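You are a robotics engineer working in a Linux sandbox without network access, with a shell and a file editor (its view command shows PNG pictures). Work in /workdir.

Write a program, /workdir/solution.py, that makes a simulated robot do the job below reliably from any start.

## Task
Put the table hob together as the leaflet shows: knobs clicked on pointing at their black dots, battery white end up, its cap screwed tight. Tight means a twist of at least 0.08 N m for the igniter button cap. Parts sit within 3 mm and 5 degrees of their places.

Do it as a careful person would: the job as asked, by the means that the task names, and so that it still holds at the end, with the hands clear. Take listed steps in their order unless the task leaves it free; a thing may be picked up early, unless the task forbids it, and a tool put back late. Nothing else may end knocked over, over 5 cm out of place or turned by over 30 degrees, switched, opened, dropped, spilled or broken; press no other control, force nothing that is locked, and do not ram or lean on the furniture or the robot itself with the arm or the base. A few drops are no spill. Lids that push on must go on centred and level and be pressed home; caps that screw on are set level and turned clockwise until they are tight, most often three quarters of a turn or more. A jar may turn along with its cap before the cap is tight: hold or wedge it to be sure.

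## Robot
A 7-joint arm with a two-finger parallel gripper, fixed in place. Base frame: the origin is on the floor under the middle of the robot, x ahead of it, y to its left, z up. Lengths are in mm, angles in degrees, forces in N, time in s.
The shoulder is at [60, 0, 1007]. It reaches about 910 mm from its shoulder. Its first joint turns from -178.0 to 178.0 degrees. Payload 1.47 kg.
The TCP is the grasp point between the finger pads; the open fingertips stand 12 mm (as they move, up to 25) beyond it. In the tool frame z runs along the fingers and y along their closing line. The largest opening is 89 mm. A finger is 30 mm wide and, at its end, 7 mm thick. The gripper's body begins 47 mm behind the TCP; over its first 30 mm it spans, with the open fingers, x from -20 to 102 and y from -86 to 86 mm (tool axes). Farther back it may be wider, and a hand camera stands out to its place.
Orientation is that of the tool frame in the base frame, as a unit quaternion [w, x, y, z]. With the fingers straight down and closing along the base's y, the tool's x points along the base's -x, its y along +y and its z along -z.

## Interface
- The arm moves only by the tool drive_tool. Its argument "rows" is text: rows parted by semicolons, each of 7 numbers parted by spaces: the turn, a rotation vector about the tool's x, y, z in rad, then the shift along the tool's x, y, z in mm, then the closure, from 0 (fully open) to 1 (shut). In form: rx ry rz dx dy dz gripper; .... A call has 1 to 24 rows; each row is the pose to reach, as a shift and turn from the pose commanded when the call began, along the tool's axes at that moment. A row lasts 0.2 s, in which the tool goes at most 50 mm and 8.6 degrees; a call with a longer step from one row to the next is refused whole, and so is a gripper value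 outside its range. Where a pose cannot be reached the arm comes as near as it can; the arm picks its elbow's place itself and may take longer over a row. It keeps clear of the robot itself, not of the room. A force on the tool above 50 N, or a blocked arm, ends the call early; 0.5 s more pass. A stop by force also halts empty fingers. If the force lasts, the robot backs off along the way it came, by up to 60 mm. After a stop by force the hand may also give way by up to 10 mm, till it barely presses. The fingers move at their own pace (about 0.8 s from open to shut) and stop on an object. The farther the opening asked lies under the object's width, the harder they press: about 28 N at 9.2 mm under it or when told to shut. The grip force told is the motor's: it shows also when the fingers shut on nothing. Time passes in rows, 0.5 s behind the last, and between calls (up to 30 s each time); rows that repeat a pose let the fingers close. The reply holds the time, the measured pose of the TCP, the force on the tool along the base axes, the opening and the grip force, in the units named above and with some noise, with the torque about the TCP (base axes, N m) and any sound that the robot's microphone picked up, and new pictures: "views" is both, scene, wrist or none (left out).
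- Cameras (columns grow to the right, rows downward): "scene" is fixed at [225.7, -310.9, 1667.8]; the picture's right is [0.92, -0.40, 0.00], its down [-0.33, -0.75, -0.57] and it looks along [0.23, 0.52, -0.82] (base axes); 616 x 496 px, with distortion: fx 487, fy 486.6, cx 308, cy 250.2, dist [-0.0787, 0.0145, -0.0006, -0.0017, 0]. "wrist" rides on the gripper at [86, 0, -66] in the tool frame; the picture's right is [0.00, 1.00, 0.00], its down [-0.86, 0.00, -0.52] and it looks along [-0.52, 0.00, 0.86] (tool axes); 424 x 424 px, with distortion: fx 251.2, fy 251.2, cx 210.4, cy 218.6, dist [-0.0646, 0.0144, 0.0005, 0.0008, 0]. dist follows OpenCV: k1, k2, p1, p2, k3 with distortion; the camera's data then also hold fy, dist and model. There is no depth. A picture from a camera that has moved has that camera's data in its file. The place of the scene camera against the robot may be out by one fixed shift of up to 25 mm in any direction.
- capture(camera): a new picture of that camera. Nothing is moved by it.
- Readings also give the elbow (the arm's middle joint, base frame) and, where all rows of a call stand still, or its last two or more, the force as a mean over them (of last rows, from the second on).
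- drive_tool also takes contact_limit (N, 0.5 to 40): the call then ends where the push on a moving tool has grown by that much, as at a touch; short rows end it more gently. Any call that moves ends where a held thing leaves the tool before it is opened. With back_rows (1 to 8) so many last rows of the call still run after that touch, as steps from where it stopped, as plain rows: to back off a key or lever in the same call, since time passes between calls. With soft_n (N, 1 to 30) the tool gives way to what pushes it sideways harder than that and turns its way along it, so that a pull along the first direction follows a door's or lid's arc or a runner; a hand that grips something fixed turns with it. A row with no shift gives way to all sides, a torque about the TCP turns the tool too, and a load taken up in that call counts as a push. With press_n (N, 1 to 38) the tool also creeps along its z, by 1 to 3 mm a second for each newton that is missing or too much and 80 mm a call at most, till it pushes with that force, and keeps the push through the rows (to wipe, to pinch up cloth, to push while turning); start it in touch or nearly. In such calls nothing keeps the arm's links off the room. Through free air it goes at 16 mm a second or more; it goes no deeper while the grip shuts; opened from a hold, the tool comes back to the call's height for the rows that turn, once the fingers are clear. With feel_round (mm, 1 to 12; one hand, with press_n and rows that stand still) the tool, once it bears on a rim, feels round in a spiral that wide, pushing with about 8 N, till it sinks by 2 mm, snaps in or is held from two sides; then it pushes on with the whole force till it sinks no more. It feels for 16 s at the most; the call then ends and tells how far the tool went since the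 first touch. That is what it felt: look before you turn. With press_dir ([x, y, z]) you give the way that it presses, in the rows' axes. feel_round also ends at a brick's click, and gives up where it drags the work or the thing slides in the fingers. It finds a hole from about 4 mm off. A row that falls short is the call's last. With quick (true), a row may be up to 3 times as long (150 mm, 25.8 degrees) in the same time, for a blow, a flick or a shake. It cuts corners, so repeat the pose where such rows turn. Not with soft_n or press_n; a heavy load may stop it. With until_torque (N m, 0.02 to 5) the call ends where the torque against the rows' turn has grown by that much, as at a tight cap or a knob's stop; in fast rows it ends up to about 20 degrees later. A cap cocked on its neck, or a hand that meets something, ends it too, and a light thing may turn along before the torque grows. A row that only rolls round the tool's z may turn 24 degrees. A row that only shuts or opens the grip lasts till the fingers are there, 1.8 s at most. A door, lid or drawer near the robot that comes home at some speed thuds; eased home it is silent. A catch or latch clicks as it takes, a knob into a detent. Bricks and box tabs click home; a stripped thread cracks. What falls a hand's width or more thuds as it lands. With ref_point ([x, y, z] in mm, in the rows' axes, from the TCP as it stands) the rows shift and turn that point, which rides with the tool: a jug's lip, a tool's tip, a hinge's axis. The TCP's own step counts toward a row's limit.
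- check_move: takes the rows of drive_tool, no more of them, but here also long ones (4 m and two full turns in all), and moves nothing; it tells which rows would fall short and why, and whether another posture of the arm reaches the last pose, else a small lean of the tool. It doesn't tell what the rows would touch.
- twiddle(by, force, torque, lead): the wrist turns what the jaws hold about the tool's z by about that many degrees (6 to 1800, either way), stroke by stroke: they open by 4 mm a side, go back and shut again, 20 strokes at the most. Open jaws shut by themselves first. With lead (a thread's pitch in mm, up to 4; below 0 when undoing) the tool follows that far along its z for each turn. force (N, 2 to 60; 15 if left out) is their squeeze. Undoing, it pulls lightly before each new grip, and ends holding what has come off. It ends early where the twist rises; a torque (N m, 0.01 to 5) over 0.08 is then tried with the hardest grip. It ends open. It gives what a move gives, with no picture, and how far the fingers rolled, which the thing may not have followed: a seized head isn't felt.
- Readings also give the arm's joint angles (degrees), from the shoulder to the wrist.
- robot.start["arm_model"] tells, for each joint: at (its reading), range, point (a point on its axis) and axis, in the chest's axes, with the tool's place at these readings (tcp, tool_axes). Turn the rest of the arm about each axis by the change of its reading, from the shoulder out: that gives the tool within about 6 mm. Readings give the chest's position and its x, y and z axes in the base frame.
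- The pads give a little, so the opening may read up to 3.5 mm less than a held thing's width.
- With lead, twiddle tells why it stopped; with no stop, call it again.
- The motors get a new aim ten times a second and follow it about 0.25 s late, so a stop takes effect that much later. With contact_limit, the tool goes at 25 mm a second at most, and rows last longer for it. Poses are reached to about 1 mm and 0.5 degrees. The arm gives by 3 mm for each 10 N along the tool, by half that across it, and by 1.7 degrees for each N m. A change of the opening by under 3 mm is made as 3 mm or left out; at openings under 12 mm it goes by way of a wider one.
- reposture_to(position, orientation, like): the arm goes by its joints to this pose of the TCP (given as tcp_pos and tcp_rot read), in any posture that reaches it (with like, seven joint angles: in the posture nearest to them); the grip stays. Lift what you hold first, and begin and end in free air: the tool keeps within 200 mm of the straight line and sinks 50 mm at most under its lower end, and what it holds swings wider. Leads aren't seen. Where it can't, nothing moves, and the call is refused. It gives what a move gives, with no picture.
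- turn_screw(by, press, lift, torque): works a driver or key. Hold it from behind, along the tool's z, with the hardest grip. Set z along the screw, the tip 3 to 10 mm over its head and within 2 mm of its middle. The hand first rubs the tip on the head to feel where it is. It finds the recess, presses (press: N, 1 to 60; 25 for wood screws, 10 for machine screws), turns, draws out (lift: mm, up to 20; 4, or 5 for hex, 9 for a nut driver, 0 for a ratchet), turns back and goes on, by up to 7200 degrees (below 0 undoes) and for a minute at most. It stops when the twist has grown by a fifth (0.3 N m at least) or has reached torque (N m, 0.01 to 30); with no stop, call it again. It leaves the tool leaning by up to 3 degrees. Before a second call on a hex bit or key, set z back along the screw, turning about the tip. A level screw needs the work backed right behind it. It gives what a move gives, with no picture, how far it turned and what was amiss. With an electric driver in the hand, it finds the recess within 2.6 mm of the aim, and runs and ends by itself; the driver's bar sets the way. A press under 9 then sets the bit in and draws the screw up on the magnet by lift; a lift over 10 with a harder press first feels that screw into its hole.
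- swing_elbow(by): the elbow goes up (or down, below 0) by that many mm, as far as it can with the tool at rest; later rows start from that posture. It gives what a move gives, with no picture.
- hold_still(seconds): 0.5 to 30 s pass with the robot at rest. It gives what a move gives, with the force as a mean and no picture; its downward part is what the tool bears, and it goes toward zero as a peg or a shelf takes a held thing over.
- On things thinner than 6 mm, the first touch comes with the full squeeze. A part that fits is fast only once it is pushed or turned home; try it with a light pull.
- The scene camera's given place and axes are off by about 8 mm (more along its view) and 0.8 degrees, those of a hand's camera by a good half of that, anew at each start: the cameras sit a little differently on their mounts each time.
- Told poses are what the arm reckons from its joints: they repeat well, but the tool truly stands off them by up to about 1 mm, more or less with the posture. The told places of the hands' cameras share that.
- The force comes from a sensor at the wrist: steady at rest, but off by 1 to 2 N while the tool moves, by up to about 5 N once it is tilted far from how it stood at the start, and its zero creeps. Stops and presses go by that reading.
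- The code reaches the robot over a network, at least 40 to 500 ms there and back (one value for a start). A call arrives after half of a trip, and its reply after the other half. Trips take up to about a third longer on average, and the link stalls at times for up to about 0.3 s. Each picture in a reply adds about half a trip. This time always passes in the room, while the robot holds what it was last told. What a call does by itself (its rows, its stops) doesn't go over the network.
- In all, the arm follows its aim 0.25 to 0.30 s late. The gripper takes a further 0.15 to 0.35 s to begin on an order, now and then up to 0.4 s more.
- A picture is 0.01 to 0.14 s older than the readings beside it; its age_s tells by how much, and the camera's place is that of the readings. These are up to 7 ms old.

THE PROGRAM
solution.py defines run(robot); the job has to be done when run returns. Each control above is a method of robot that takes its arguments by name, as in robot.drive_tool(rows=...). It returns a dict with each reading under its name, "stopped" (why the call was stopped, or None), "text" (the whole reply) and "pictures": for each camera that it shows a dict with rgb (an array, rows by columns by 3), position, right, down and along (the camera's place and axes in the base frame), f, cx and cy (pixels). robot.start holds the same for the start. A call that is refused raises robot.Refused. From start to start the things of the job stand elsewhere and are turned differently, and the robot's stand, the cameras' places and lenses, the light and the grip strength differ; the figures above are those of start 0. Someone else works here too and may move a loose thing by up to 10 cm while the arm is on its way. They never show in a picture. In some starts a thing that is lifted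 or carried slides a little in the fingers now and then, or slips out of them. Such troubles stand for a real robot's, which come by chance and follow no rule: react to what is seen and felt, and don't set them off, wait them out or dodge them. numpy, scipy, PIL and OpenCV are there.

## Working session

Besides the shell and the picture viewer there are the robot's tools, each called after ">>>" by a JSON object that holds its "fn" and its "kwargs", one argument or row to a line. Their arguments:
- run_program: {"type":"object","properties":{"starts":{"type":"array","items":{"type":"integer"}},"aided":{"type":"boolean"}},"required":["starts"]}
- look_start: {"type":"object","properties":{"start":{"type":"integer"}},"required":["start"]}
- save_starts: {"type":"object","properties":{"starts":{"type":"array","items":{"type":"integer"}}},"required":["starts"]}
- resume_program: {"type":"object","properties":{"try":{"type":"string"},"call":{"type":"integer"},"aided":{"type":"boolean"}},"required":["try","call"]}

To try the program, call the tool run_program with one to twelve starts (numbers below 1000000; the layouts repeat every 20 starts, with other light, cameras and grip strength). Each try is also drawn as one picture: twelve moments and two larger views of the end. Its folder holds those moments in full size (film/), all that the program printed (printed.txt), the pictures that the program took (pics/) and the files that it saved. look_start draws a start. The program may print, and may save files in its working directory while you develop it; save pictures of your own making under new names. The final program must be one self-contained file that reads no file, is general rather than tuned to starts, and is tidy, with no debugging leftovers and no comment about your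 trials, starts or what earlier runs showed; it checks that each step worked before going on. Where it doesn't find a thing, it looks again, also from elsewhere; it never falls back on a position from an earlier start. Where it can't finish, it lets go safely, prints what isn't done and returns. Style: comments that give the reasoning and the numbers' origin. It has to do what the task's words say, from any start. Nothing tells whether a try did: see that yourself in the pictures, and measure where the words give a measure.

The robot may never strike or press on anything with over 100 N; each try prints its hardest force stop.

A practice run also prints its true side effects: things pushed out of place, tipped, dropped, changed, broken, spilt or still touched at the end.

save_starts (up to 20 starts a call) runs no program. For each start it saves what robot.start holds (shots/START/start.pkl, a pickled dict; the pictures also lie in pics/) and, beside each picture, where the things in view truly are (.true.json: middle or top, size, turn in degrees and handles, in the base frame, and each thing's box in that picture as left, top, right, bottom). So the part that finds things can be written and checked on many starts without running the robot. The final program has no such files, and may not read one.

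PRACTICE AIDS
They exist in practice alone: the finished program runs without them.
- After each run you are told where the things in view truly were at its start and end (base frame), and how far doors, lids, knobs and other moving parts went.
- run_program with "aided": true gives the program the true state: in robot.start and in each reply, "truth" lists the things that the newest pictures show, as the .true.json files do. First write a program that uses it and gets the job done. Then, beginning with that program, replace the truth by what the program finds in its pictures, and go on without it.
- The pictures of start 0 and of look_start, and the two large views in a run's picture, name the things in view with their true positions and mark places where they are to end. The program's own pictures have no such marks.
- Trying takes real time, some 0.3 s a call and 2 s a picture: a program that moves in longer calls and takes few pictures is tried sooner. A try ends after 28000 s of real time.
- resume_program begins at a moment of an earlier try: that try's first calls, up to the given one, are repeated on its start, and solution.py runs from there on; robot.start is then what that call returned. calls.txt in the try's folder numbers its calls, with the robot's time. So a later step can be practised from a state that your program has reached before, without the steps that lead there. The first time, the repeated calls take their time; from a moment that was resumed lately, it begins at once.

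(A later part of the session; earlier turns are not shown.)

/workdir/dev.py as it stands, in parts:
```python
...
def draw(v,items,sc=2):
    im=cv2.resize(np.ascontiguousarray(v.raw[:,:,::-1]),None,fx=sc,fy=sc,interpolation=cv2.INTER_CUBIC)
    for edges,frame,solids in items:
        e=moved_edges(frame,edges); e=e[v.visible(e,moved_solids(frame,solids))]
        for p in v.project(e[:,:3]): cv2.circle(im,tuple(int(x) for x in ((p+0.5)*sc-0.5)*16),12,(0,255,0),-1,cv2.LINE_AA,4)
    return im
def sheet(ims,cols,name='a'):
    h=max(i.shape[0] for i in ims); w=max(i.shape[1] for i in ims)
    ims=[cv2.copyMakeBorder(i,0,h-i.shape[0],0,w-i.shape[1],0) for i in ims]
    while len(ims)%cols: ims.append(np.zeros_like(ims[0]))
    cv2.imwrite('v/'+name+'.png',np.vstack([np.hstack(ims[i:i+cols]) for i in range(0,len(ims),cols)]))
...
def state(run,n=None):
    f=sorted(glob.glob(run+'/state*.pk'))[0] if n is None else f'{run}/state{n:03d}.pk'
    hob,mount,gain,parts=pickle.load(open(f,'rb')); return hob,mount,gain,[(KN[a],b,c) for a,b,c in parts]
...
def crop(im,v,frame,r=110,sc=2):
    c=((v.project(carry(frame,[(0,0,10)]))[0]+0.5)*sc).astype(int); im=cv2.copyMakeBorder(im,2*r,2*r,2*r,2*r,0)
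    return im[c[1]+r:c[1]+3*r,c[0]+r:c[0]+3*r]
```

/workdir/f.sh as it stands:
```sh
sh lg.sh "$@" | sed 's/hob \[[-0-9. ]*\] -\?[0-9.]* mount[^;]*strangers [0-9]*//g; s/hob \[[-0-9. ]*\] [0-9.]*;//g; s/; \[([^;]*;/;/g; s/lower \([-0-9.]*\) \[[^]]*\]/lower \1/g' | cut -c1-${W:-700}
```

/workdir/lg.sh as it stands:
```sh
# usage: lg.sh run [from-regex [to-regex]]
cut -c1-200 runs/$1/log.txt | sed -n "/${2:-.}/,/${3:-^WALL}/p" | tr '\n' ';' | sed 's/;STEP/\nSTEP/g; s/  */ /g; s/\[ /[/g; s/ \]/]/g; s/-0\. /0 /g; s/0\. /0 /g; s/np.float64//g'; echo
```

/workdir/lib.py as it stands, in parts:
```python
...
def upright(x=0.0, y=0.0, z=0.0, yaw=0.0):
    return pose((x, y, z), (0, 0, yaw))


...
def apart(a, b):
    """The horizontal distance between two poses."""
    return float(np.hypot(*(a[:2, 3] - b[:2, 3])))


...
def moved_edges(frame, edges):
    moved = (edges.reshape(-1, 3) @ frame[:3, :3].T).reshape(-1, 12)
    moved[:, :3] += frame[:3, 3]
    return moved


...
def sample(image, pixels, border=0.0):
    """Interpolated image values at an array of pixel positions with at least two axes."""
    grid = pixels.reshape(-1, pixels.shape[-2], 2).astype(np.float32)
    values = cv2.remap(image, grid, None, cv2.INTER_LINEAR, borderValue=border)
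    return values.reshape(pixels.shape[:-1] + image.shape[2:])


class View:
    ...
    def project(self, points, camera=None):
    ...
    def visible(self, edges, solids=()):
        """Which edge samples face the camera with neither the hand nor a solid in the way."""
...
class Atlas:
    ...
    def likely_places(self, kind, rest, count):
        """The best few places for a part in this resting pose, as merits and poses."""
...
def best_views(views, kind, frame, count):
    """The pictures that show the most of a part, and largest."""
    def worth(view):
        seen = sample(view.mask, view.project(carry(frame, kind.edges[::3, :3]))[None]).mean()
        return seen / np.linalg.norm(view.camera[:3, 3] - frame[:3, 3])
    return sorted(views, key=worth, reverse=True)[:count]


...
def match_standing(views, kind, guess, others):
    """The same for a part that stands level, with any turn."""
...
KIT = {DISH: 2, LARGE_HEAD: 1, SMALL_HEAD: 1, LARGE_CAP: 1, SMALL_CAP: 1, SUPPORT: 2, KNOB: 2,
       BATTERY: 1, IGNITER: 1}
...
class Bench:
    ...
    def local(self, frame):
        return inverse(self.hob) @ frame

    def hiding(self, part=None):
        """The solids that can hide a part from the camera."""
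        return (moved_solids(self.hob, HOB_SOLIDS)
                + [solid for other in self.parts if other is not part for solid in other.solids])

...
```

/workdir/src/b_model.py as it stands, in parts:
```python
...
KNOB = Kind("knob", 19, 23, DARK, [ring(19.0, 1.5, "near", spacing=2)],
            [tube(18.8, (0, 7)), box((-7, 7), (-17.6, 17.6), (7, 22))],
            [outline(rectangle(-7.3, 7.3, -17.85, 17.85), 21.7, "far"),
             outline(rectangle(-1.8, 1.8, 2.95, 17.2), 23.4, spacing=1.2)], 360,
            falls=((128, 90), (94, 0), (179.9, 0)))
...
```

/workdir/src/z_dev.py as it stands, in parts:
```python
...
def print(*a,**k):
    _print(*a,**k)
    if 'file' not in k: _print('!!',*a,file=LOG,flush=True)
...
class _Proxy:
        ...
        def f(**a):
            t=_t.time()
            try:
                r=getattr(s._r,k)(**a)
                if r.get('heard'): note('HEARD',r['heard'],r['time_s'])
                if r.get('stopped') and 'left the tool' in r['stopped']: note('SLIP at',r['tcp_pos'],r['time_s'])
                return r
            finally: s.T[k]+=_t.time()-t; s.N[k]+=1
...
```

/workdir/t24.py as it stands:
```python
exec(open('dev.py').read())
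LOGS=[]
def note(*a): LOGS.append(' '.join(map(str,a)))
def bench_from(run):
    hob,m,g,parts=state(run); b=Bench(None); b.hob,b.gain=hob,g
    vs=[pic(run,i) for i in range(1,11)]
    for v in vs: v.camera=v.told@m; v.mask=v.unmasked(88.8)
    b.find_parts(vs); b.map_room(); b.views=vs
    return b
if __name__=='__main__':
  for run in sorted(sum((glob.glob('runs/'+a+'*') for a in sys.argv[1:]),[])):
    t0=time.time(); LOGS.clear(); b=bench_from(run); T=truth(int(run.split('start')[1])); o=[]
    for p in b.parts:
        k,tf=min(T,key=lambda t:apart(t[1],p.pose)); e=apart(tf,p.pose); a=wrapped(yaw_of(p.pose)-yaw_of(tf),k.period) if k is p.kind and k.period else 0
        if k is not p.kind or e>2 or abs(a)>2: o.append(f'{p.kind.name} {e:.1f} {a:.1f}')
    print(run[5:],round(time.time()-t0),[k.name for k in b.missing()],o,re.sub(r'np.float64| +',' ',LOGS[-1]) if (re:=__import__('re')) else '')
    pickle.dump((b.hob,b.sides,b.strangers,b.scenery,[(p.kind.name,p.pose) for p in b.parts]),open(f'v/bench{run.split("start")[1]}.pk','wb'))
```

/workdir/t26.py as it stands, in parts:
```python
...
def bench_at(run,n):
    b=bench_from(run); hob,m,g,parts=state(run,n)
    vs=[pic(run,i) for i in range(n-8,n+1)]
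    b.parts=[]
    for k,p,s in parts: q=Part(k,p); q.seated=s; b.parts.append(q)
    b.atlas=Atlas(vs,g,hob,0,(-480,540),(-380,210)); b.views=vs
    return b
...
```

>>> {"fn": "run_program", "kwargs": {
  "starts": [4001,4008,4011,4012,5003,5004,5006,5009]
}}

```text
start 4001: the program ran to its end; ended at 1176 s after 582 calls; force stops 0; side effects: none; picture: runs/026_start4001/film.png
truly, at the start (base frame, mm): drip dish middle [396.0, 330.0, 747.0], turned -176.0 degrees; large burner head middle [370.0, 186.0, 753.0], turned -117.0 degrees; large burner cap middle [390.0, 77.0, 747.0], turned 176.0 degrees; pan support middle [572.0, 336.0, 767.0], turned -99.0 degrees; drip dish middle [418.0, -243.0, 747.0], turned -177.0 degrees; small burner head middle [375.0, -87.0, 753.0], turned -58.0 degrees; small burner cap middle [363.0, 1.0, 747.0], turned 172.0 degrees; pan support middle [574.0, -215.0, 767.0], turned -91.0 degrees; battery middle [329.0, 54.0, 765.0], turned 179.0 degrees; hob knob middle [295.0, 100.0, 752.0], turned 170.0 degrees; hob knob middle [298.0, -227.0, 752.0], turned 22.0 degrees; igniter button cap middle [290.0, -121.0, 756.0], turned -92.0 degrees; table hob middle [555.0, 50.0, 784.0], turned -90.0 degrees
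truly, at the end (base frame, mm): drip dish middle [580.0, 139.0, 809.0], turned 141.0 degrees; large burner head middle [580.0, 139.0, 820.0], turned -91.0 degrees; large burner cap middle [581.0, 140.0, 833.0], turned -154.0 degrees; pan support middle [580.0, 140.0, 829.0], turned -90.0 degrees; drip dish middle [580.0, -41.0, 809.0], turned -131.0 degrees; small burner head middle [580.0, -40.0, 820.0], turned -90.0 degrees; small burner cap middle [580.0, -40.0, 833.0], turned 113.0 degrees; pan support middle [580.0, -40.0, 829.0], turned -90.0 degrees; hob knob middle [475.0, 88.0, 816.0], turned -90.0 degrees; hob knob middle [475.0, 12.0, 816.0], turned -90.0 degrees; igniter button cap middle [475.0, -88.0, 821.0], turned 2.0 degrees; table hob middle [555.0, 50.0, 784.0], turned -90.0 degrees; leaflet middle [789.0, 76.0, 873.0], turned -91.0 degrees
left knob: the fingers closed to 0 mm, not on the part
The hob is together.

start 4008: the program ran to its end; ended at 1418 s after 689 calls; force stops 0; side effects: none; picture: runs/026_start4008/film.png
truly, at the start (base frame, mm): drip dish middle [476.0, 439.0, 747.0], turned -180.0 degrees; large burner head middle [429.0, 295.0, 753.0], turned 83.0 degrees; large burner cap middle [392.0, 200.0, 747.0], turned -154.0 degrees; pan support middle [650.0, 419.0, 767.0], turned -84.0 degrees; drip dish middle [455.0, -125.0, 747.0], turned 180.0 degrees; small burner head middle [430.0, 7.0, 753.0], turned -60.0 degrees; small burner cap middle [428.0, 107.0, 747.0], turned 173.0 degrees; pan support middle [616.0, -135.0, 767.0], turned -80.0 degrees; battery middle [357.0, 91.0, 765.0], turned -69.0 degrees; hob knob middle [367.0, 387.0, 752.0], turned -22.0 degrees; hob knob middle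 [359.0, -65.0, 752.0], turned -120.0 degrees; igniter button cap middle [352.0, 35.0, 756.0], turned 60.0 degrees
truly, at the end (base frame, mm): drip dish middle [630.0, 240.0, 809.0], turned 150.0 degrees; large burner head middle [630.0, 240.0, 820.0], turned -91.0 degrees; large burner cap middle [629.0, 240.0, 833.0], turned -154.0 degrees; pan support middle [629.0, 240.0, 829.0], turned -90.0 degrees; drip dish middle [630.0, 59.0, 809.0], turned -149.0 degrees; small burner head middle [630.0, 60.0, 820.0], turned -90.0 degrees; small burner cap middle [629.0, 60.0, 833.0], turned -177.0 degrees; pan support middle [629.0, 60.0, 829.0], turned 0.0 degrees; hob knob middle [525.0, 188.0, 816.0], turned -90.0 degrees; hob knob middle [525.0, 112.0, 816.0], turned -90.0 degrees; igniter button cap middle [525.0, 12.0, 821.0], turned 42.0 degrees; table hob middle [605.0, 150.0, 784.0], turned -90.0 degrees; leaflet middle [876.0, 108.0, 873.0], turned -91.0 degrees
large burner head: it slipped out
small burner cap: it slipped out
small burner cap: it slipped out
The hob is together.

start 4011: the program ran to its end; ended at 724 s after 380 calls; force stops 0; side effects: hob cap small on the floor; picture: runs/026_start4011/film.png
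truly, at the start (base frame, mm): drip dish middle [356.0, 414.0, 747.0], turned 97.0 degrees; large burner head middle [355.0, 212.0, 753.0], turned -2.0 degrees; large burner cap middle [371.0, 123.0, 747.0], turned -177.0 degrees; pan support middle [601.0, 417.0, 767.0], turned -123.0 degrees; drip dish middle [402.0, -170.0, 747.0], turned 180.0 degrees; small burner head middle [377.0, -46.0, 753.0], turned -69.0 degrees; small burner cap middle [337.0, 37.0, 747.0], turned -168.0 degrees; pan support middle [579.0, -202.0, 767.0], turned -104.0 degrees; battery middle [313.0, 132.0, 765.0], turned 118.0 degrees; hob knob middle [302.0, 297.0, 752.0], turned -60.0 degrees; hob knob middle [293.0, -184.0, 752.0], turned 93.0 degrees; igniter button cap middle [299.0, -82.0, 756.0], turned -32.0 degrees
truly, at the end (base frame, mm): drip dish middle [581.0, 189.0, 809.0], turned 68.0 degrees; large burner head middle [580.0, 190.0, 820.0], turned -90.0 degrees; large burner cap middle [580.0, 189.0, 833.0], turned 168.0 degrees; pan support middle [601.0, 417.0, 767.0], turned -123.0 degrees; drip dish middle [581.0, 9.0, 809.0], turned -150.0 degrees; small burner head middle [579.0, 10.0, 820.0], turned -90.0 degrees; pan support middle [579.0, -202.0, 767.0], turned -104.0 degrees; battery middle [313.0, 132.0, 765.0], turned 118.0 degrees; hob knob middle [302.0, 297.0, 752.0], turned -60.0 degrees; hob knob middle [293.0, -184.0, 752.0], turned 93.0 degrees; igniter button cap middle [299.0, -82.0, 756.0], turned -32.0 degrees; table hob middle [555.0, 100.0, 784.0], turned -90.0 degrees
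small burner cap: it is not where it was seen
small burner cap: the hand cannot take it as it lies
small burner cap: the hand cannot take it as it lies
small burner cap: the hand cannot take it as it lies
small burner cap: the hand cannot take it as it lies
small burner cap: the hand cannot take it as it lies
small burner cap: the hand cannot take it as it lies
small burner cap: the hand cannot take it as it lies
small burner cap: the fingers closed to 38 mm, not on the part
Not done: small burner cap, left pan support, right pan support, left knob, right knob, battery, igniter button cap

start 4012: the program ran to its end; ended at 704 s after 294 calls; force stops 0; side effects: hob head large on the floor; picture: runs/026_start4012/film.png
truly, at the start (base frame, mm): drip dish middle [515.0, 330.0, 747.0], turned -170.0 degrees; large burner head middle [440.0, 190.0, 753.0], turned -10.0 degrees; large burner cap middle [436.0, 81.0, 747.0], turned 180.0 degrees; pan support middle [691.0, 331.0, 767.0], turned -93.0 degrees; drip dish middle [557.0, -255.0, 747.0], turned -174.0 degrees; small burner head middle [437.0, -94.0, 753.0], turned -87.0 degrees; small burner cap middle [488.0, -3.0, 747.0], turned -116.0 degrees; pan support middle [756.0, -249.0, 767.0], turned -103.0 degrees; battery middle [391.0, 1.0, 765.0], turned 140.0 degrees; hob knob middle [391.0, 307.0, 752.0], turned -85.0 degrees; hob knob middle [388.0, -194.0, 752.0], turned 136.0 degrees; igniter button cap middle [373.0, -65.0, 756.0], turned -80.0 degrees; table hob middle [655.0, 50.0, 784.0], turned -90.0 degrees
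truly, at the end (base frame, mm): drip dish middle [681.0, 139.0, 809.0], turned -154.0 degrees; large burner cap middle [436.0, 81.0, 747.0], turned 180.0 degrees; pan support middle [691.0, 331.0, 767.0], turned -93.0 degrees; drip dish middle [680.0, -41.0, 809.0], turned -143.0 degrees; small burner head middle [437.0, -94.0, 753.0], turned -87.0 degrees; small burner cap middle [488.0, -3.0, 747.0], turned -116.0 degrees; pan support middle [756.0, -249.0, 767.0], turned -103.0 degrees; battery middle [391.0, 1.0, 765.0], turned 140.0 degrees; hob knob middle [391.0, 307.0, 752.0], turned -85.0 degrees; hob knob middle [388.0, -194.0, 752.0], turned 136.0 degrees; igniter button cap middle [373.0, -65.0, 756.0], turned -80.0 degrees; table hob middle [655.0, 50.0, 784.0], turned -90.0 degrees; leaflet middle [912.0, 96.0, 873.0], turned -93.0 degrees
truly, parts that move: light switch rocker turns from -7 (shut) to 7 (open) degrees: -7 at the start, -7 to -7 on the way, -7 at the end
large burner head: it was not found
large burner head: it was not found
large burner head: it was not found
large burner head: it was not found
large burner head: it was not found
large burner head: it was not found
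large burner head: it was not found
large burner head: it was not found
large burner head: it was not found
Not done: large burner head, small burner head, large burner cap, small burner cap, left pan support, right pan support, left knob, right knob, battery, igniter button cap

start 5003: the program ran to its end; ended at 1007 s after 527 calls; force stops 0; side effects: none; picture: runs/026_start5003/film.png
truly, at the start (base frame, mm): drip dish middle [462.0, 422.0, 747.0], turned -178.0 degrees; large burner head middle [292.0, 212.0, 753.0], turned 92.0 degrees; large burner cap middle [386.0, 265.0, 747.0], turned 16.0 degrees; pan support middle [617.0, 413.0, 767.0], turned -91.0 degrees; drip dish middle [395.0, -134.0, 747.0], turned -172.0 degrees; small burner head middle [389.0, 95.0, 753.0], turned 83.0 degrees; small burner cap middle [388.0, 7.0, 747.0], turned -177.0 degrees; pan support middle [610.0, -118.0, 767.0], turned 88.0 degrees; battery middle [268.0, 146.0, 765.0], turned 36.0 degrees; hob knob middle [331.0, 353.0, 752.0], turned -83.0 degrees; hob knob middle [323.0, -19.0, 752.0], turned 56.0 degrees; igniter button cap middle [323.0, 71.0, 756.0], turned 170.0 degrees; table hob middle [555.0, 150.0, 784.0], turned -90.0 degrees; leaflet middle [829.0, 211.0, 873.0], turned -90.0 degrees
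truly, at the end (base frame, mm): drip dish middle [581.0, 240.0, 809.0], turned -132.0 degrees; large burner head middle [581.0, 240.0, 820.0], turned -91.0 degrees; large burner cap middle [581.0, 240.0, 833.0], turned -69.0 degrees; pan support middle [582.0, 240.0, 829.0], turned -90.0 degrees; drip dish middle [581.0, 60.0, 809.0], turned -126.0 degrees; small burner head middle [580.0, 60.0, 820.0], turned -90.0 degrees; small burner cap middle [581.0, 60.0, 833.0], turned 153.0 degrees; pan support middle [581.0, 59.0, 829.0], turned -180.0 degrees; hob knob middle [475.0, 188.0, 816.0], turned -90.0 degrees; hob knob middle [475.0, 112.0, 816.0], turned -90.0 degrees; igniter button cap middle [475.0, 12.0, 821.0], turned 155.0 degrees; table hob middle [555.0, 150.0, 784.0], turned -90.0 degrees
large burner cap: it slipped out
The hob is together.

start 5004: the program ran to its end; ended at 1035 s after 452 calls; force stops 0; side effects: none; picture: runs/026_start5004/film.png
truly, at the start (base frame, mm): drip dish middle [402.0, 304.0, 747.0], turned 178.0 degrees; large burner head middle [374.0, 143.0, 753.0], turned -124.0 degrees; large burner cap middle [355.0, 35.0, 747.0], turned 119.0 degrees; pan support middle [587.0, 287.0, 767.0], turned -100.0 degrees; drip dish middle [426.0, -275.0, 747.0], turned -176.0 degrees; small burner head middle [384.0, -139.0, 753.0], turned -72.0 degrees; small burner cap middle [349.0, -44.0, 747.0], turned 170.0 degrees; pan support middle [600.0, -275.0, 767.0], turned 170.0 degrees; battery middle [289.0, 6.0, 765.0], turned 90.0 degrees; hob knob middle [294.0, 297.0, 752.0], turned 5.0 degrees; hob knob middle [288.0, -221.0, 752.0], turned -108.0 degrees; igniter button cap middle [305.0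, -127.0, 756.0], turned -57.0 degrees; table hob middle [555.0, 0.0, 784.0], turned -90.0 degrees
truly, at the end (base frame, mm): drip dish middle [581.0, 90.0, 809.0], turned 148.0 degrees; large burner head middle [580.0, 90.0, 820.0], turned -91.0 degrees; large burner cap middle [579.0, 90.0, 833.0], turned 51.0 degrees; pan support middle [581.0, 89.0, 829.0], turned -90.0 degrees; drip dish middle [580.0, -90.0, 809.0], turned -145.0 degrees; small burner head middle [580.0, -91.0, 820.0], turned -90.0 degrees; small burner cap middle [580.0, -91.0, 833.0], turned 170.0 degrees; pan support middle [580.0, -89.0, 829.0], turned 180.0 degrees; hob knob middle [475.0, 38.0, 816.0], turned -90.0 degrees; hob knob middle [475.0, -38.0, 816.0], turned -90.0 degrees; igniter button cap middle [475.0, -138.0, 821.0], turned -42.0 degrees; table hob middle [555.0, 0.0, 784.0], turned -90.0 degrees; leaflet middle [817.0, -10.0, 873.0], turned -88.0 degrees
right knob: the fingers closed to 0 mm, not on the part
The hob is together.

start 5006: the program ran to its end; ended at 1023 s after 520 calls; force stops 0; side effects: none; picture: runs/026_start5006/film.png
truly, at the start (base frame, mm): drip dish middle [392.0, 429.0, 747.0], turned 164.0 degrees; large burner head middle [341.0, 272.0, 753.0], turned -91.0 degrees; large burner cap middle [384.0, 175.0, 747.0], turned 169.0 degrees; pan support middle [571.0, 420.0, 767.0], turned -94.0 degrees; drip dish middle [438.0, -135.0, 747.0], turned 16.0 degrees; small burner head middle [367.0, 14.0, 753.0], turned -59.0 degrees; small burner cap middle [362.0, 99.0, 747.0], turned -89.0 degrees; pan support middle [687.0, -174.0, 767.0], turned 85.0 degrees; battery middle [283.0, 97.0, 765.0], turned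 162.0 degrees; hob knob middle [265.0, 366.0, 752.0], turned 54.0 degrees; hob knob middle [295.0, -162.0, 752.0], turned 172.0 degrees; igniter button cap middle [268.0, -9.0, 756.0], turned -6.0 degrees; table hob middle [555.0, 150.0, 784.0], turned -90.0 degrees; tap knob middle [335.0, -260.0, 755.0], turned 180.0 degrees; red index cap middle [420.0, -280.0, 748.0], turned 180.0 degrees; tap knob middle [520.0, -275.0, 755.0], turned 180.0 degrees
truly, at the end (base frame, mm): drip dish middle [580.0, 240.0, 809.0], turned 178.0 degrees; large burner head middle [581.0, 240.0, 820.0], turned -91.0 degrees; large burner cap middle [581.0, 239.0, 833.0], turned -119.0 degrees; pan support middle [581.0, 240.0, 829.0], turned -90.0 degrees; drip dish middle [581.0, 60.0, 809.0], turned 46.0 degrees; small burner head middle [580.0, 61.0, 820.0], turned -91.0 degrees; small burner cap middle [580.0, 60.0, 833.0], turned -119.0 degrees; pan support middle [580.0, 60.0, 829.0], turned -180.0 degrees; hob knob middle [475.0, 112.0, 816.0], turned -91.0 degrees; hob knob middle [475.0, 188.0, 816.0], turned -90.0 degrees; igniter button cap middle [475.0, 12.0, 821.0], turned -6.0 degrees; table hob middle [555.0, 150.0, 784.0], turned -90.0 degrees; leaflet middle [792.0, 255.0, 873.0], turned -90.0 degrees
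large burner cap: it slipped out
right pan support: it slipped out
The hob is together.

start 5009: the program ran to its end; ended at 974 s after 449 calls; force stops 0; side effects: none; picture: runs/026_start5009/film.png
truly, at the start (base frame, mm): drip dish middle [535.0, 436.0, 747.0], turned -178.0 degrees; large burner head middle [463.0, 296.0, 753.0], turned -3.0 degrees; large burner cap middle [442.0, 191.0, 747.0], turned -172.0 degrees; pan support middle [713.0, 440.0, 767.0], turned -95.0 degrees; drip dish middle [550.0, -132.0, 747.0], turned -89.0 degrees; small burner head middle [397.0, -131.0, 753.0], turned -179.0 degrees; small burner cap middle [442.0, 105.0, 747.0], turned 162.0 degrees; pan support middle [715.0, -146.0, 767.0], turned -82.0 degrees; battery middle [387.0, 256.0, 765.0], turned 92.0 degrees; hob knob middle [402.0, 490.0, 752.0], turned -14.0 degrees; hob knob middle [412.0, -62.0, 752.0], turned -107.0 degrees; igniter button cap middle [451.0, 3.0, 756.0], turned 39.0 degrees; light switch rocker middle [100.0, 535.0, 1143.0], turned to -7.0 degrees (shut -7.0, open 7.0)
truly, at the end (base frame, mm): drip dish middle [679.0, 239.0, 809.0], turned -148.0 degrees; large burner head middle [679.0, 239.0, 820.0], turned -91.0 degrees; large burner cap middle [678.0, 238.0, 833.0], turned 88.0 degrees; pan support middle [679.0, 239.0, 829.0], turned -90.0 degrees; drip dish middle [680.0, 58.0, 809.0], turned -60.0 degrees; small burner head middle [680.0, 59.0, 820.0], turned -89.0 degrees; small burner cap middle [679.0, 58.0, 833.0], turned 147.0 degrees; pan support middle [680.0, 59.0, 829.0], turned 0.0 degrees; hob knob middle [574.0, 111.0, 816.0], turned -90.0 degrees; hob knob middle [439.0, -164.0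, 752.0], turned 179.0 degrees; igniter button cap middle [575.0, 11.0, 821.0], turned 54.0 degrees; table hob middle [654.0, 149.0, 784.0], turned -90.0 degrees; leaflet middle [918.0, 222.0, 873.0], turned -92.0 degrees
truly, parts that move: light switch rocker turns from -7 (shut) to 7 (open) degrees: -7 at the start, -7 to -7 on the way, -7 at the end
right knob: the hand cannot take it as it lies
Not done: left knob
```

```bash
cd /workdir && cat > g.sh <<'EOF'
# terse log of the steps that match a regex
W=2000 sh f.sh $1 | grep -E "^STEP ($2)" | sed 's/sweep [-A-Za-z0-9]*;/s/g; s/check would[^;]*;[^;]*;/c/g; s/PARTS [0-9]* hob[^;]*missing/missing/; s/PARTS [0-9]*  missing \[\];//; s/marks [^;]*;//g; s/^STEP //; s/burner //g' | cut -c1-${W:-420}
EOF
for r in 4001 4008 4011; do echo == $r; sh g.sh 026_start$r "small burner cap [0-4]|igniter button cap [0-2]" ; done; echo == 4012; sh g.sh 026_start4012 "large burner head [01]"; echo == 5009;  W=700 sh g.sh 026_start5009 "left knob|right knob|review"
```

```text
== 4001
small cap 0 228.6;plan 0.5 [(-104, 32, 224), (-32, 72, 257)] 0 104;DROP flip small cap True;[28] look [0.2 -1.2 0.] 0.64 60 89;gripped 43.7 -90 32;lower -3.1 False
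small cap 1 282.2;plan -5.5 [(-81, 32, 337), (-55, 72, 316)] 180 76;[38] look [-1.1 0 0.] 0.97 60 89;gripped 43.7 -30 32;lower -3.2 False
small cap 2 381.2;plan 12.0 [(-7, 0, 338), (-4, 0, 455)] 0 0;[48] look [-0.3 0.2 0.] 1.0 60 89;gripped 43.7 0 0;[49] held [-0.1 0 0.3 -0.1 0.1 0.] 0.94;lower 0.4 True;[50] confirm [0.7 0.] 0.98 0
igniter button cap 0 687.0;plan -4.6 [(2, 40, 370), (42, 66, 291)] 0 106;DROP flip igniter button cap True;[77] look [-0.9 1.3 0.] 0.82 60 89;gripped 30.0 -90 40;lower -2.9 False
igniter button cap 1 729.7;fallen igniter button cap 0.97 0.79 [318. -159. 34.] 175;plan -4.0 [(-6, 60, 241), (-4, 32, 557)] 175 90;[87] look [-0.2 0.1 0.] 0.69 60 89;gripped 29.5 43 60;lower 1.6 True;lower 1.7 True
igniter button cap 2 831.9;fallen igniter button cap 1.01 0.66 [251. -48. 15.] 90;plan 11.3 [(82, 0, 399), (-1, 0, 375)] 90 90;[97] look [0.4 0.8 -1.6] 0.54 60 89;gripped 31.7 -180 0;lower 0.2 True
== 4008
small cap 0 316.5;plan 1.9 [(-148, 32, 214), (45, 72, 262)] 0 104;DROP flip small cap True;[37] look [1.3 -0.7 0.] 0.82 60 89;gripped 43.5 -90 32;lower -2.9 False
small cap 1 371.3;plan -6.6 [(-133, 40, 231), (24, 70, 285)] 180 70;[47] look [1.6 -0.6 0.] 0.81 60 89;gripped 43.5 -90 40;lower -3.2 False
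small cap 2 470.5;plan 12.0 [(-1, 0, 332), (6, 0, 505)] 0 0;[57] look [-0.1 -0.2 0.] 1.0 60 89;gripped 43.2 0 0;SLIP at [558.4, 118.0, 873.1] 540.0;!! small cap: it slipped out
small cap 3 540.0;plan -5.5 [(-108, 32, 315), (26, 72, 289)] 180 76;[67] look [0.9 -0.9 0.] 1.0 60 89;gripped 43.5 180 32;lower -2.4 False
small cap 4 637.8;plan 12.0 [(2, 0, 316), (6, 0, 505)] 0 0;[77] look [-0.2 -0.3 0.] 0.98 60 89;gripped 43.5 0 0;SLIP at [362.4, 259.4, 873.5] 705.3;!! small cap: it slipped out
igniter button cap 0 1060.7;plan -4.6 [(-37, 40, 376), (26, 66, 247)] 0 106;DROP flip igniter button cap True;[118] look [-0.7 -0.6 0.] 0.86 60 89;gripped 29.4 -90 40;lower -2.9 False
igniter button cap 1 1106.1;fallen igniter button cap 1.06 0.78 [-29. -160 12.] 87;plan -2.0 [(25, 54, 228), (4, 33, 527)] 87 0;[128] look [1.7 -0.3 1.3] 0.74 60 89;gripped 29.4 -89 54;lower 0.7 True
igniter button cap 2 1196.6;plan 12.0 [(-1, 0, 367), (1, 0, 397)] 0 0;[138] look [0.4 -0.5 0.] 0.92 60 89;gripped 29.4 0 0;[139] held [0.1 0.6 0.4 0 0 -0.] 0.89;lower 0.6 True;stroke 270 -1.8 0.03 29.4 False;stroke 270 -2.0 0.01 29.4 False;stroke 270 -1.7 0.02 29.4 False;stroke 268 -1.3 -0.1 29.4 True;twist [0.22, 0.15, 0.06];twist [0.15, 0.14, 0.13];twist [0.19, 0.13, 0.12];twist [0.15, 0.12];twist [0.13, 0.1];twist
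== 4011
small cap 0 206.7;c another posture of the arm reaches the last p;c another posture of the arm reaches the last p;plan 2.1 [(69, 25, 184), (110, 105, 416)] 0 130;DROP flip small cap True;[26] look [-0.4 0.7 0.] 0.9 60 89;gripped 44.0 90 25;lower -3.1 False;HEARD thud 243.9
small cap 1 247.1;fallen small cap 0.93 0.58 [94. 27. 84.] 2;plan 10.5 [(61, 2, 460), (1, 0, 454)] 2 0;[36] look [3.9 -5.4 0.] 0.41 60 89;!! small cap: it is not where it was seen
small cap 2 311.1;fallen small cap 0.87 0.65 [-343. 103. 10.] 40;!! small cap: the hand cannot take it as it lies
small cap 3 359.6;fallen small cap 0.99 0.64 [-349. 108. 5.] 45;!! small cap: the hand cannot take it as it lies
small cap 4 394.3;fallen small cap 0.94 0.59 [-347. 110 0.] 52;!! small cap: the hand cannot take it as it lies
== 4012
large head 0 113.9;plan 5.2 [(-53, 25, 422), (-56, 105, 468)] 0 130;DROP flip large head True;[18] look [0.1 -0.8 0.] 0.87 60 89;gripped 71.9 -90 25;lower -3.0 False;HEARD thud 151.2
large head 1 154.3;fallen large head 0.69 0.34 [-92. 26. 57.] 5;fallen large head 0.66 0.44 [474. 103. 10.] 45;fallen large head 0.6 0.39 [145. -212. 2.] 34;fallen large head 0.59 0.31 [-23. -215. 5.] 14;fallen large head 0.55 0.31 [157. 120 76.] 32;fallen large head 0.53 0.32 [97. 97. 75.] 41;fallen large head 0.52 0.27 [-29. -214. -2.] 24;fallen large head 0.5 0.31 [150 125. 68.] 29;fallen large head 0.49 0.32 [100
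== 5009
left knob 0 525.0;plan 2.4 [(96, 32, 291), (-22, 72, 288)] 0 104;DROP flip knob True;[57] look [0.7 1. 0.6] 0.84 60 89;gripped 38.1 -180 32;lower -3.0 False
left knob 1 571.2;plan 3.6 [(159, 16, 457), (-160, 16, 412)] 0 0;[67] look [0.3 0.3 -0.4] 0.88 60 89;gripped 14.1 90 16;[68] held [0.3 0.3 -0.3 0 0 -0.2] 0.96;lower -1.6 True;HEARD snap 668.6;push 22 [-0.6, -0.8, -0.5];[69] confirm [0.6 0.8] 0.81 3
right knob 0 673.8;!! right knob: the hand cannot take it as it lies
right knob 1 686.7;fallen knob 1.22 0.89 [-39. -81. 62.] 0;plan 6.8 [(20, 8, 444), (12, 8, 422)] 0 0;[79] look [-0.2 -0.4 0.] 0.98 60 89;gripped 14.1 -90 8;HEARD pop 784.0;[80] held [0.7 0.2 1.2 0 0 -0.1] 0.9;[81] held [0.5 0 1. 0 0.1 -0.1] 1.0;lower -0.1 True;HEARD snap 794.1;push 22 [-0.7, -0.5, -1.2];[82] confirm [0.2 0.5] 0.95 3
review 0 0;[89] [90] confirm [0.7 0.] 0.93 0;confirm [0.8 0.] 0.87 0;confirm [0.9 1.3] 0.87 3;confirm [0.5 0.8] 0.85 3;confirm [0.9 0.] 0.97 0;confirm [0.1 0.] 1.0 0;confirm [0.6 0.5] 0.97 3;confirm [0.4 0.2] 0.99 3;confirm [1.8 1.2] 0.22 3;confirm [1.2 1.3] 0.06 3;[91] confirm [2.3 0.] 0.26 3;[92] confirm [2. 0.1] 0.2 3;confirm [0.2 0.7] 0.95 3;confirm [0.6 0.] 0.96 0;!! Not done: left knob;WALL 1249 cpu 86 {'drive_tool': (335, 963), 'capture': (92, 97), 'check_move': (15, 56), 'reposture_to': (7, 18)} 16:59:02;
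```

```bash
cd /workdir && cat > t36.py <<'EOF'
exec(open('t26.py').read().split("if __name__=='__main__':\n  for run,kind")[0])
def note(*a):
    if a[0]=='fallen': print(*a)
ims=[]; run='runs/026_start5009'
for n in (56,66,78):
    try: hob,m,g,parts=state(run,n)
    except Exception: continue
    print(n,[(txt(p),s) for k,p,s in parts if k is KNOB])
b=bench_at(run,78); P=upright(439,-164,b.hob[2,3])
for v in best_views(b.views,KNOB,P,4): ims.append(cv2.resize(crop(draw(v,[]),v,P,50),None,fx=3,fy=3,interpolation=cv2.INTER_CUBIC))
sheet(ims,4)
EOF
python t36.py; sh g.sh 026_start5003 "left knob"; sh g.sh 026_start5004 "left knob|right knob";  sh g.sh 026_start5006 "left knob"
```

```text
66 [('(401.5,488.3,740.2 yaw -14.3 tilt 0.0)', False), ('(868.0,123.0,740.2 yaw -149.5 tilt 0.0)', False)]
78 [('(574.4,186.8,805.1 yaw -89.2 tilt 0.0)', True), ('(574.2,187.5,802.7 yaw -90.1 tilt 0.0)', False)]
left knob 0 709.5;plan 2.3 [(135, 32, 293), (34, 72, 302)] 0 104;DROP flip knob True;[87] look [-0.3 0.6 0.6] 0.88 60 89;gripped 38.0 180 32;lower -3.5 False
left knob 1 751.4;plan 11.1 [(-22, 0, 401), (24, 0, 388)] 0 0;[97] look [0.8 -1. 1.8] 0.91 60 89;gripped 14.0 -90 0;[98] held [-0.1 -0.5 0.6 0 0.2 -0.1] 1.0;lower 10.2 True;lower 10.2 True;[99] held [0.2 0.1 0.4 0 0.2 -0.] 0.88;set [0.4 10.5 0.2 0.];feel stopped in row 3: it sank and bears again, or is held from two sides; the commanded pose is now the measured one;lower -0.2 True;HEARD snap 825.4;push 22 [0.4, -0.1,
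left knob 0 610.4;plan 2.4 [(47, 32, 413), (43, 72, 236)] 0 104;DROP flip knob True;[58] look [-1.4 0.6 0.9] 1.0 60 53;gripped 38.1 180 32;lower -2.7 False
left knob 1 652.2;missing [];plan 11.9 [(-64, 0, 332), (5, 0, 350)] 0 0;[68] look [-0.4 -0.5 -0.1] 0.99 60 89;gripped 14.1 -90 0;[69] held [0.3 0.1 0.4 0 0.1 -0.1] 0.9;lower -0.5 True;HEARD snap 748.3;push 22 [-1.0, -0.6, -0.8];[70] confirm [0.3 0.] 0.99 3
right knob 0 753.7;plan 12.0 [(-26, 0, 241), (-5, 0, 350)] 0 0;[71] look [-0.6 0.9 0.2] 0.97 60 89;gripped 0.0 -90 0;!! right knob: the fingers closed to 0 mm, not on the part
right knob 1 772.7;missing [];plan 12.0 [(-38, 0, 339), (-5, 0, 350)] 0 0;[81] look [-0.5 0.9 -0.9] 1.0 60 89;gripped 14.1 -90 0;[82] held [0.2 0 0.6 0 0.1 -0.] 0.88;[83] held [0.3 0 0.5 0 0.1 0.] 1.0;lower 0.1 True;HEARD snap 863.0;push 22 [0.1, -1.2, -0.4];[84] confirm [0.2 0.] 0.98 3
left knob 0 623.0;plan -4.6 [(6, 32, 492), (35, 72, 303)] 0 104;DROP flip knob True;[75] look [-0.4 -1.2 -0.9] 0.8 60 53;gripped 36.5 -180 32;lower -2.7 False
left knob 1 660.0;fallen knob 1.34 0.99 [312. -260 0.] 0;fallen knob 1.19 0.81 [-208. -251. 19.] 128;plan 11.9 [(62, 0, 210), (24, 0, 388)] 0 0;[85] look [0.2 0.2 -0.6] 0.97 60 89;gripped 14.1 -90 0;[86] held [0.3 -0.1 0.4 0 0.2 0.3] 1.0;[87] held [0.2 0 0.3 0 0.2 0.] 1.0;lower -0.3 True;HEARD snap 755.6;push 22 [0.0, 0.1, -2.5];[88] confirm [0.1 0.5] 0.97 3Traceback (most recent call last):
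  File "/workdir/t36.py", line 10, in <module>
    for v in best_views(b.views,KNOB,P,4): ims.append(cv2.resize(crop(draw(v,[]),v,P,50),None,fx=3,fy=3,interpolation=cv2.INTER_CUBIC))
                                                      ~~~~~~~~~~^^^^^^^^^^^^^^^^^^^^^^^^^^^^^^^^^^^^^^^^^^^^^^^^^^^^^^^^^^^^^^^^^^^^^^
cv2.error: OpenCV(4.12.0) /io/opencv/modules/imgproc/src/resize.cpp:4208: error: (-215:Assertion failed) !ssize.empty() in function 'resize'
```

View /workdir/v/a.png

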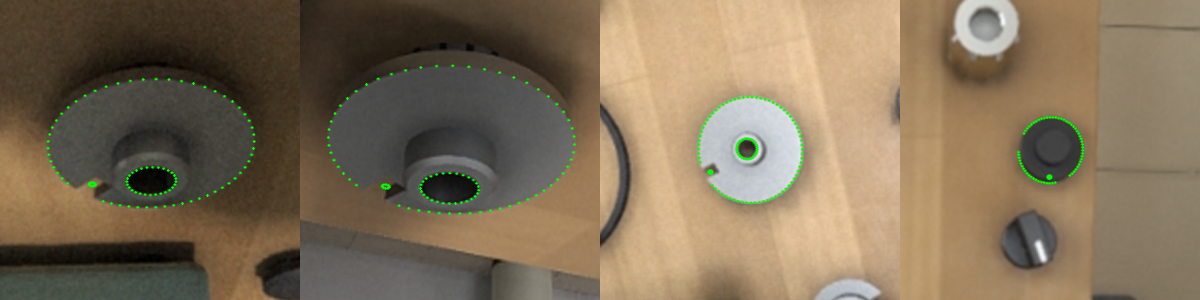

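```bash
cd /workdir && cat > t36.py <<'EOF'
exec(open('t26.py').read().split("if __name__=='__main__':\n  for run,kind")[0])
def note(*a):
    if a[0]=='fallen': print(*a)
ims=[]; run='runs/026_start5009'
b=bench_at(run,78); P=upright(439,-164,b.hob[2,3])
for v in best_views(b.views,KNOB,P,2): ims.append(cv2.resize(crop(draw(v,[]),v,P,100),None,fx=2,fy=2,interpolation=cv2.INTER_CUBIC))
Q=upright(868,123,740); b2=bench_at(run,66); v=best_views(b2.views,KNOB,Q,1)[0]; ims.append(cv2.resize(crop(draw(v,[(KNOB.edges,upright(868,123,740.2,-149.5),KNOB.solids)]),v,Q,100),None,fx=2,fy=2))
print([sample(v.mask,v.project(P[None,:3,3])[None])[0,0] for v in b.views], [v.visible(moved_edges(upright(868,123,740.2,-149.5),KNOB.edges)).sum() for v in b2.views])
for m,f in b.atlas.likely_places(KNOB,np.eye(4),8): print(round(m,2),txt(f),round(match_standing(best_views(b.views,KNOB,f,3),KNOB,f,b.hiding(None)[:0])[1],2))
L=b.local(P)[:2,3]; i=np.linalg.norm(b.atlas.points[0][...,:2]-L,axis=-1)<6; print(np.broadcast_to(b.table_cells,i.shape)[i])
sheet(ims,3)
EOF
python t36.py
```

```text
[np.float32(0.0), np.float32(0.0), np.float32(1.0), np.float32(0.0), np.float32(0.0), np.float32(0.0), np.float32(0.0), np.float32(1.0), np.float32(1.0)] [np.int64(76), np.int64(0), np.int64(0), np.int64(0), np.int64(0), np.int64(0), np.int64(0), np.int64(0), np.int64(6)]
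0.75 (439.7,-169.0,740.2 yaw -90.0 tilt 0.0) 0.54
0.34 (448.8,-1.0,740.2 yaw -90.0 tilt 0.0) 0.42
0.3 (520.7,-277.0,740.2 yaw -90.0 tilt 0.0) 0.35
0.29 (862.9,127.8,740.2 yaw -90.0 tilt 0.0) 0.79
0.27 (427.7,-274.0,740.2 yaw -90.0 tilt 0.0) 0.34
0.24 (554.0,311.0,740.2 yaw -90.0 tilt 0.0) 0.14
0.23 (556.8,-19.0,740.2 yaw -90.0 tilt 0.0) 0.24
0.21 (386.0,260.0,740.2 yaw -90.0 tilt 0.0) 0.34
[ True  True  True  True  True  True  True  True  True  True  True  True
  True]
```

View /workdir/v/a.png

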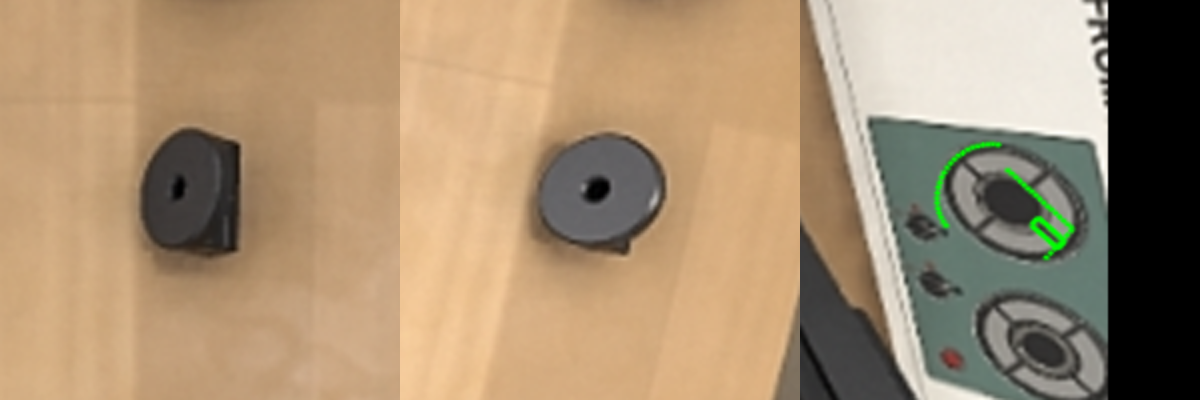

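```bash
cd /workdir && cat > t38.py <<'EOF'
exec(open('t26.py').read().split("if __name__=='__main__':\n  for run,kind")[0])
def note(*a): pass
import collections
M=collections.defaultdict(list)
for run in sorted(sum((glob.glob('runs/'+a+'*') for a in sys.argv[1:]),[])):
    b=bench_at(run,int(sorted(glob.glob(run+'/state*'))[0][-6:-3]))
    for kind in KIT:
        for m,f in b.atlas.likely_places(kind,np.eye(4),KIT[kind]+4):
            real=any(p.kind is kind and apart(p.pose,f)<8 for p in b.parts); other=any(apart(p.pose,f)<p.kind.radius+10 for p in b.parts)
            if real: M[kind.name].append(round(float(m),2))
for k,v in M.items(): print(k,len(v),sorted(v)[:5],max(v))
EOF
python t38.py 022 026
```

```text
large burner head 20 [0.37, 0.39, 0.4, 0.43, 0.44] 0.55
small burner head 20 [0.41, 0.43, 0.45, 0.48, 0.48] 0.59
large burner cap 20 [0.47, 0.5, 0.58, 0.58, 0.63] 0.77
small burner cap 20 [0.45, 0.48, 0.59, 0.6, 0.62] 0.76
knob 37 [0.37, 0.39, 0.4, 0.41, 0.44] 0.75
battery 18 [0.11, 0.11, 0.13, 0.16, 0.17] 0.36
igniter button cap 20 [0.3, 0.33, 0.34, 0.42, 0.42] 0.74
drip dish 38 [0.19, 0.27, 0.32, 0.33, 0.33] 0.55
pan support 36 [0.14, 0.16, 0.16, 0.18, 0.19] 0.56
```

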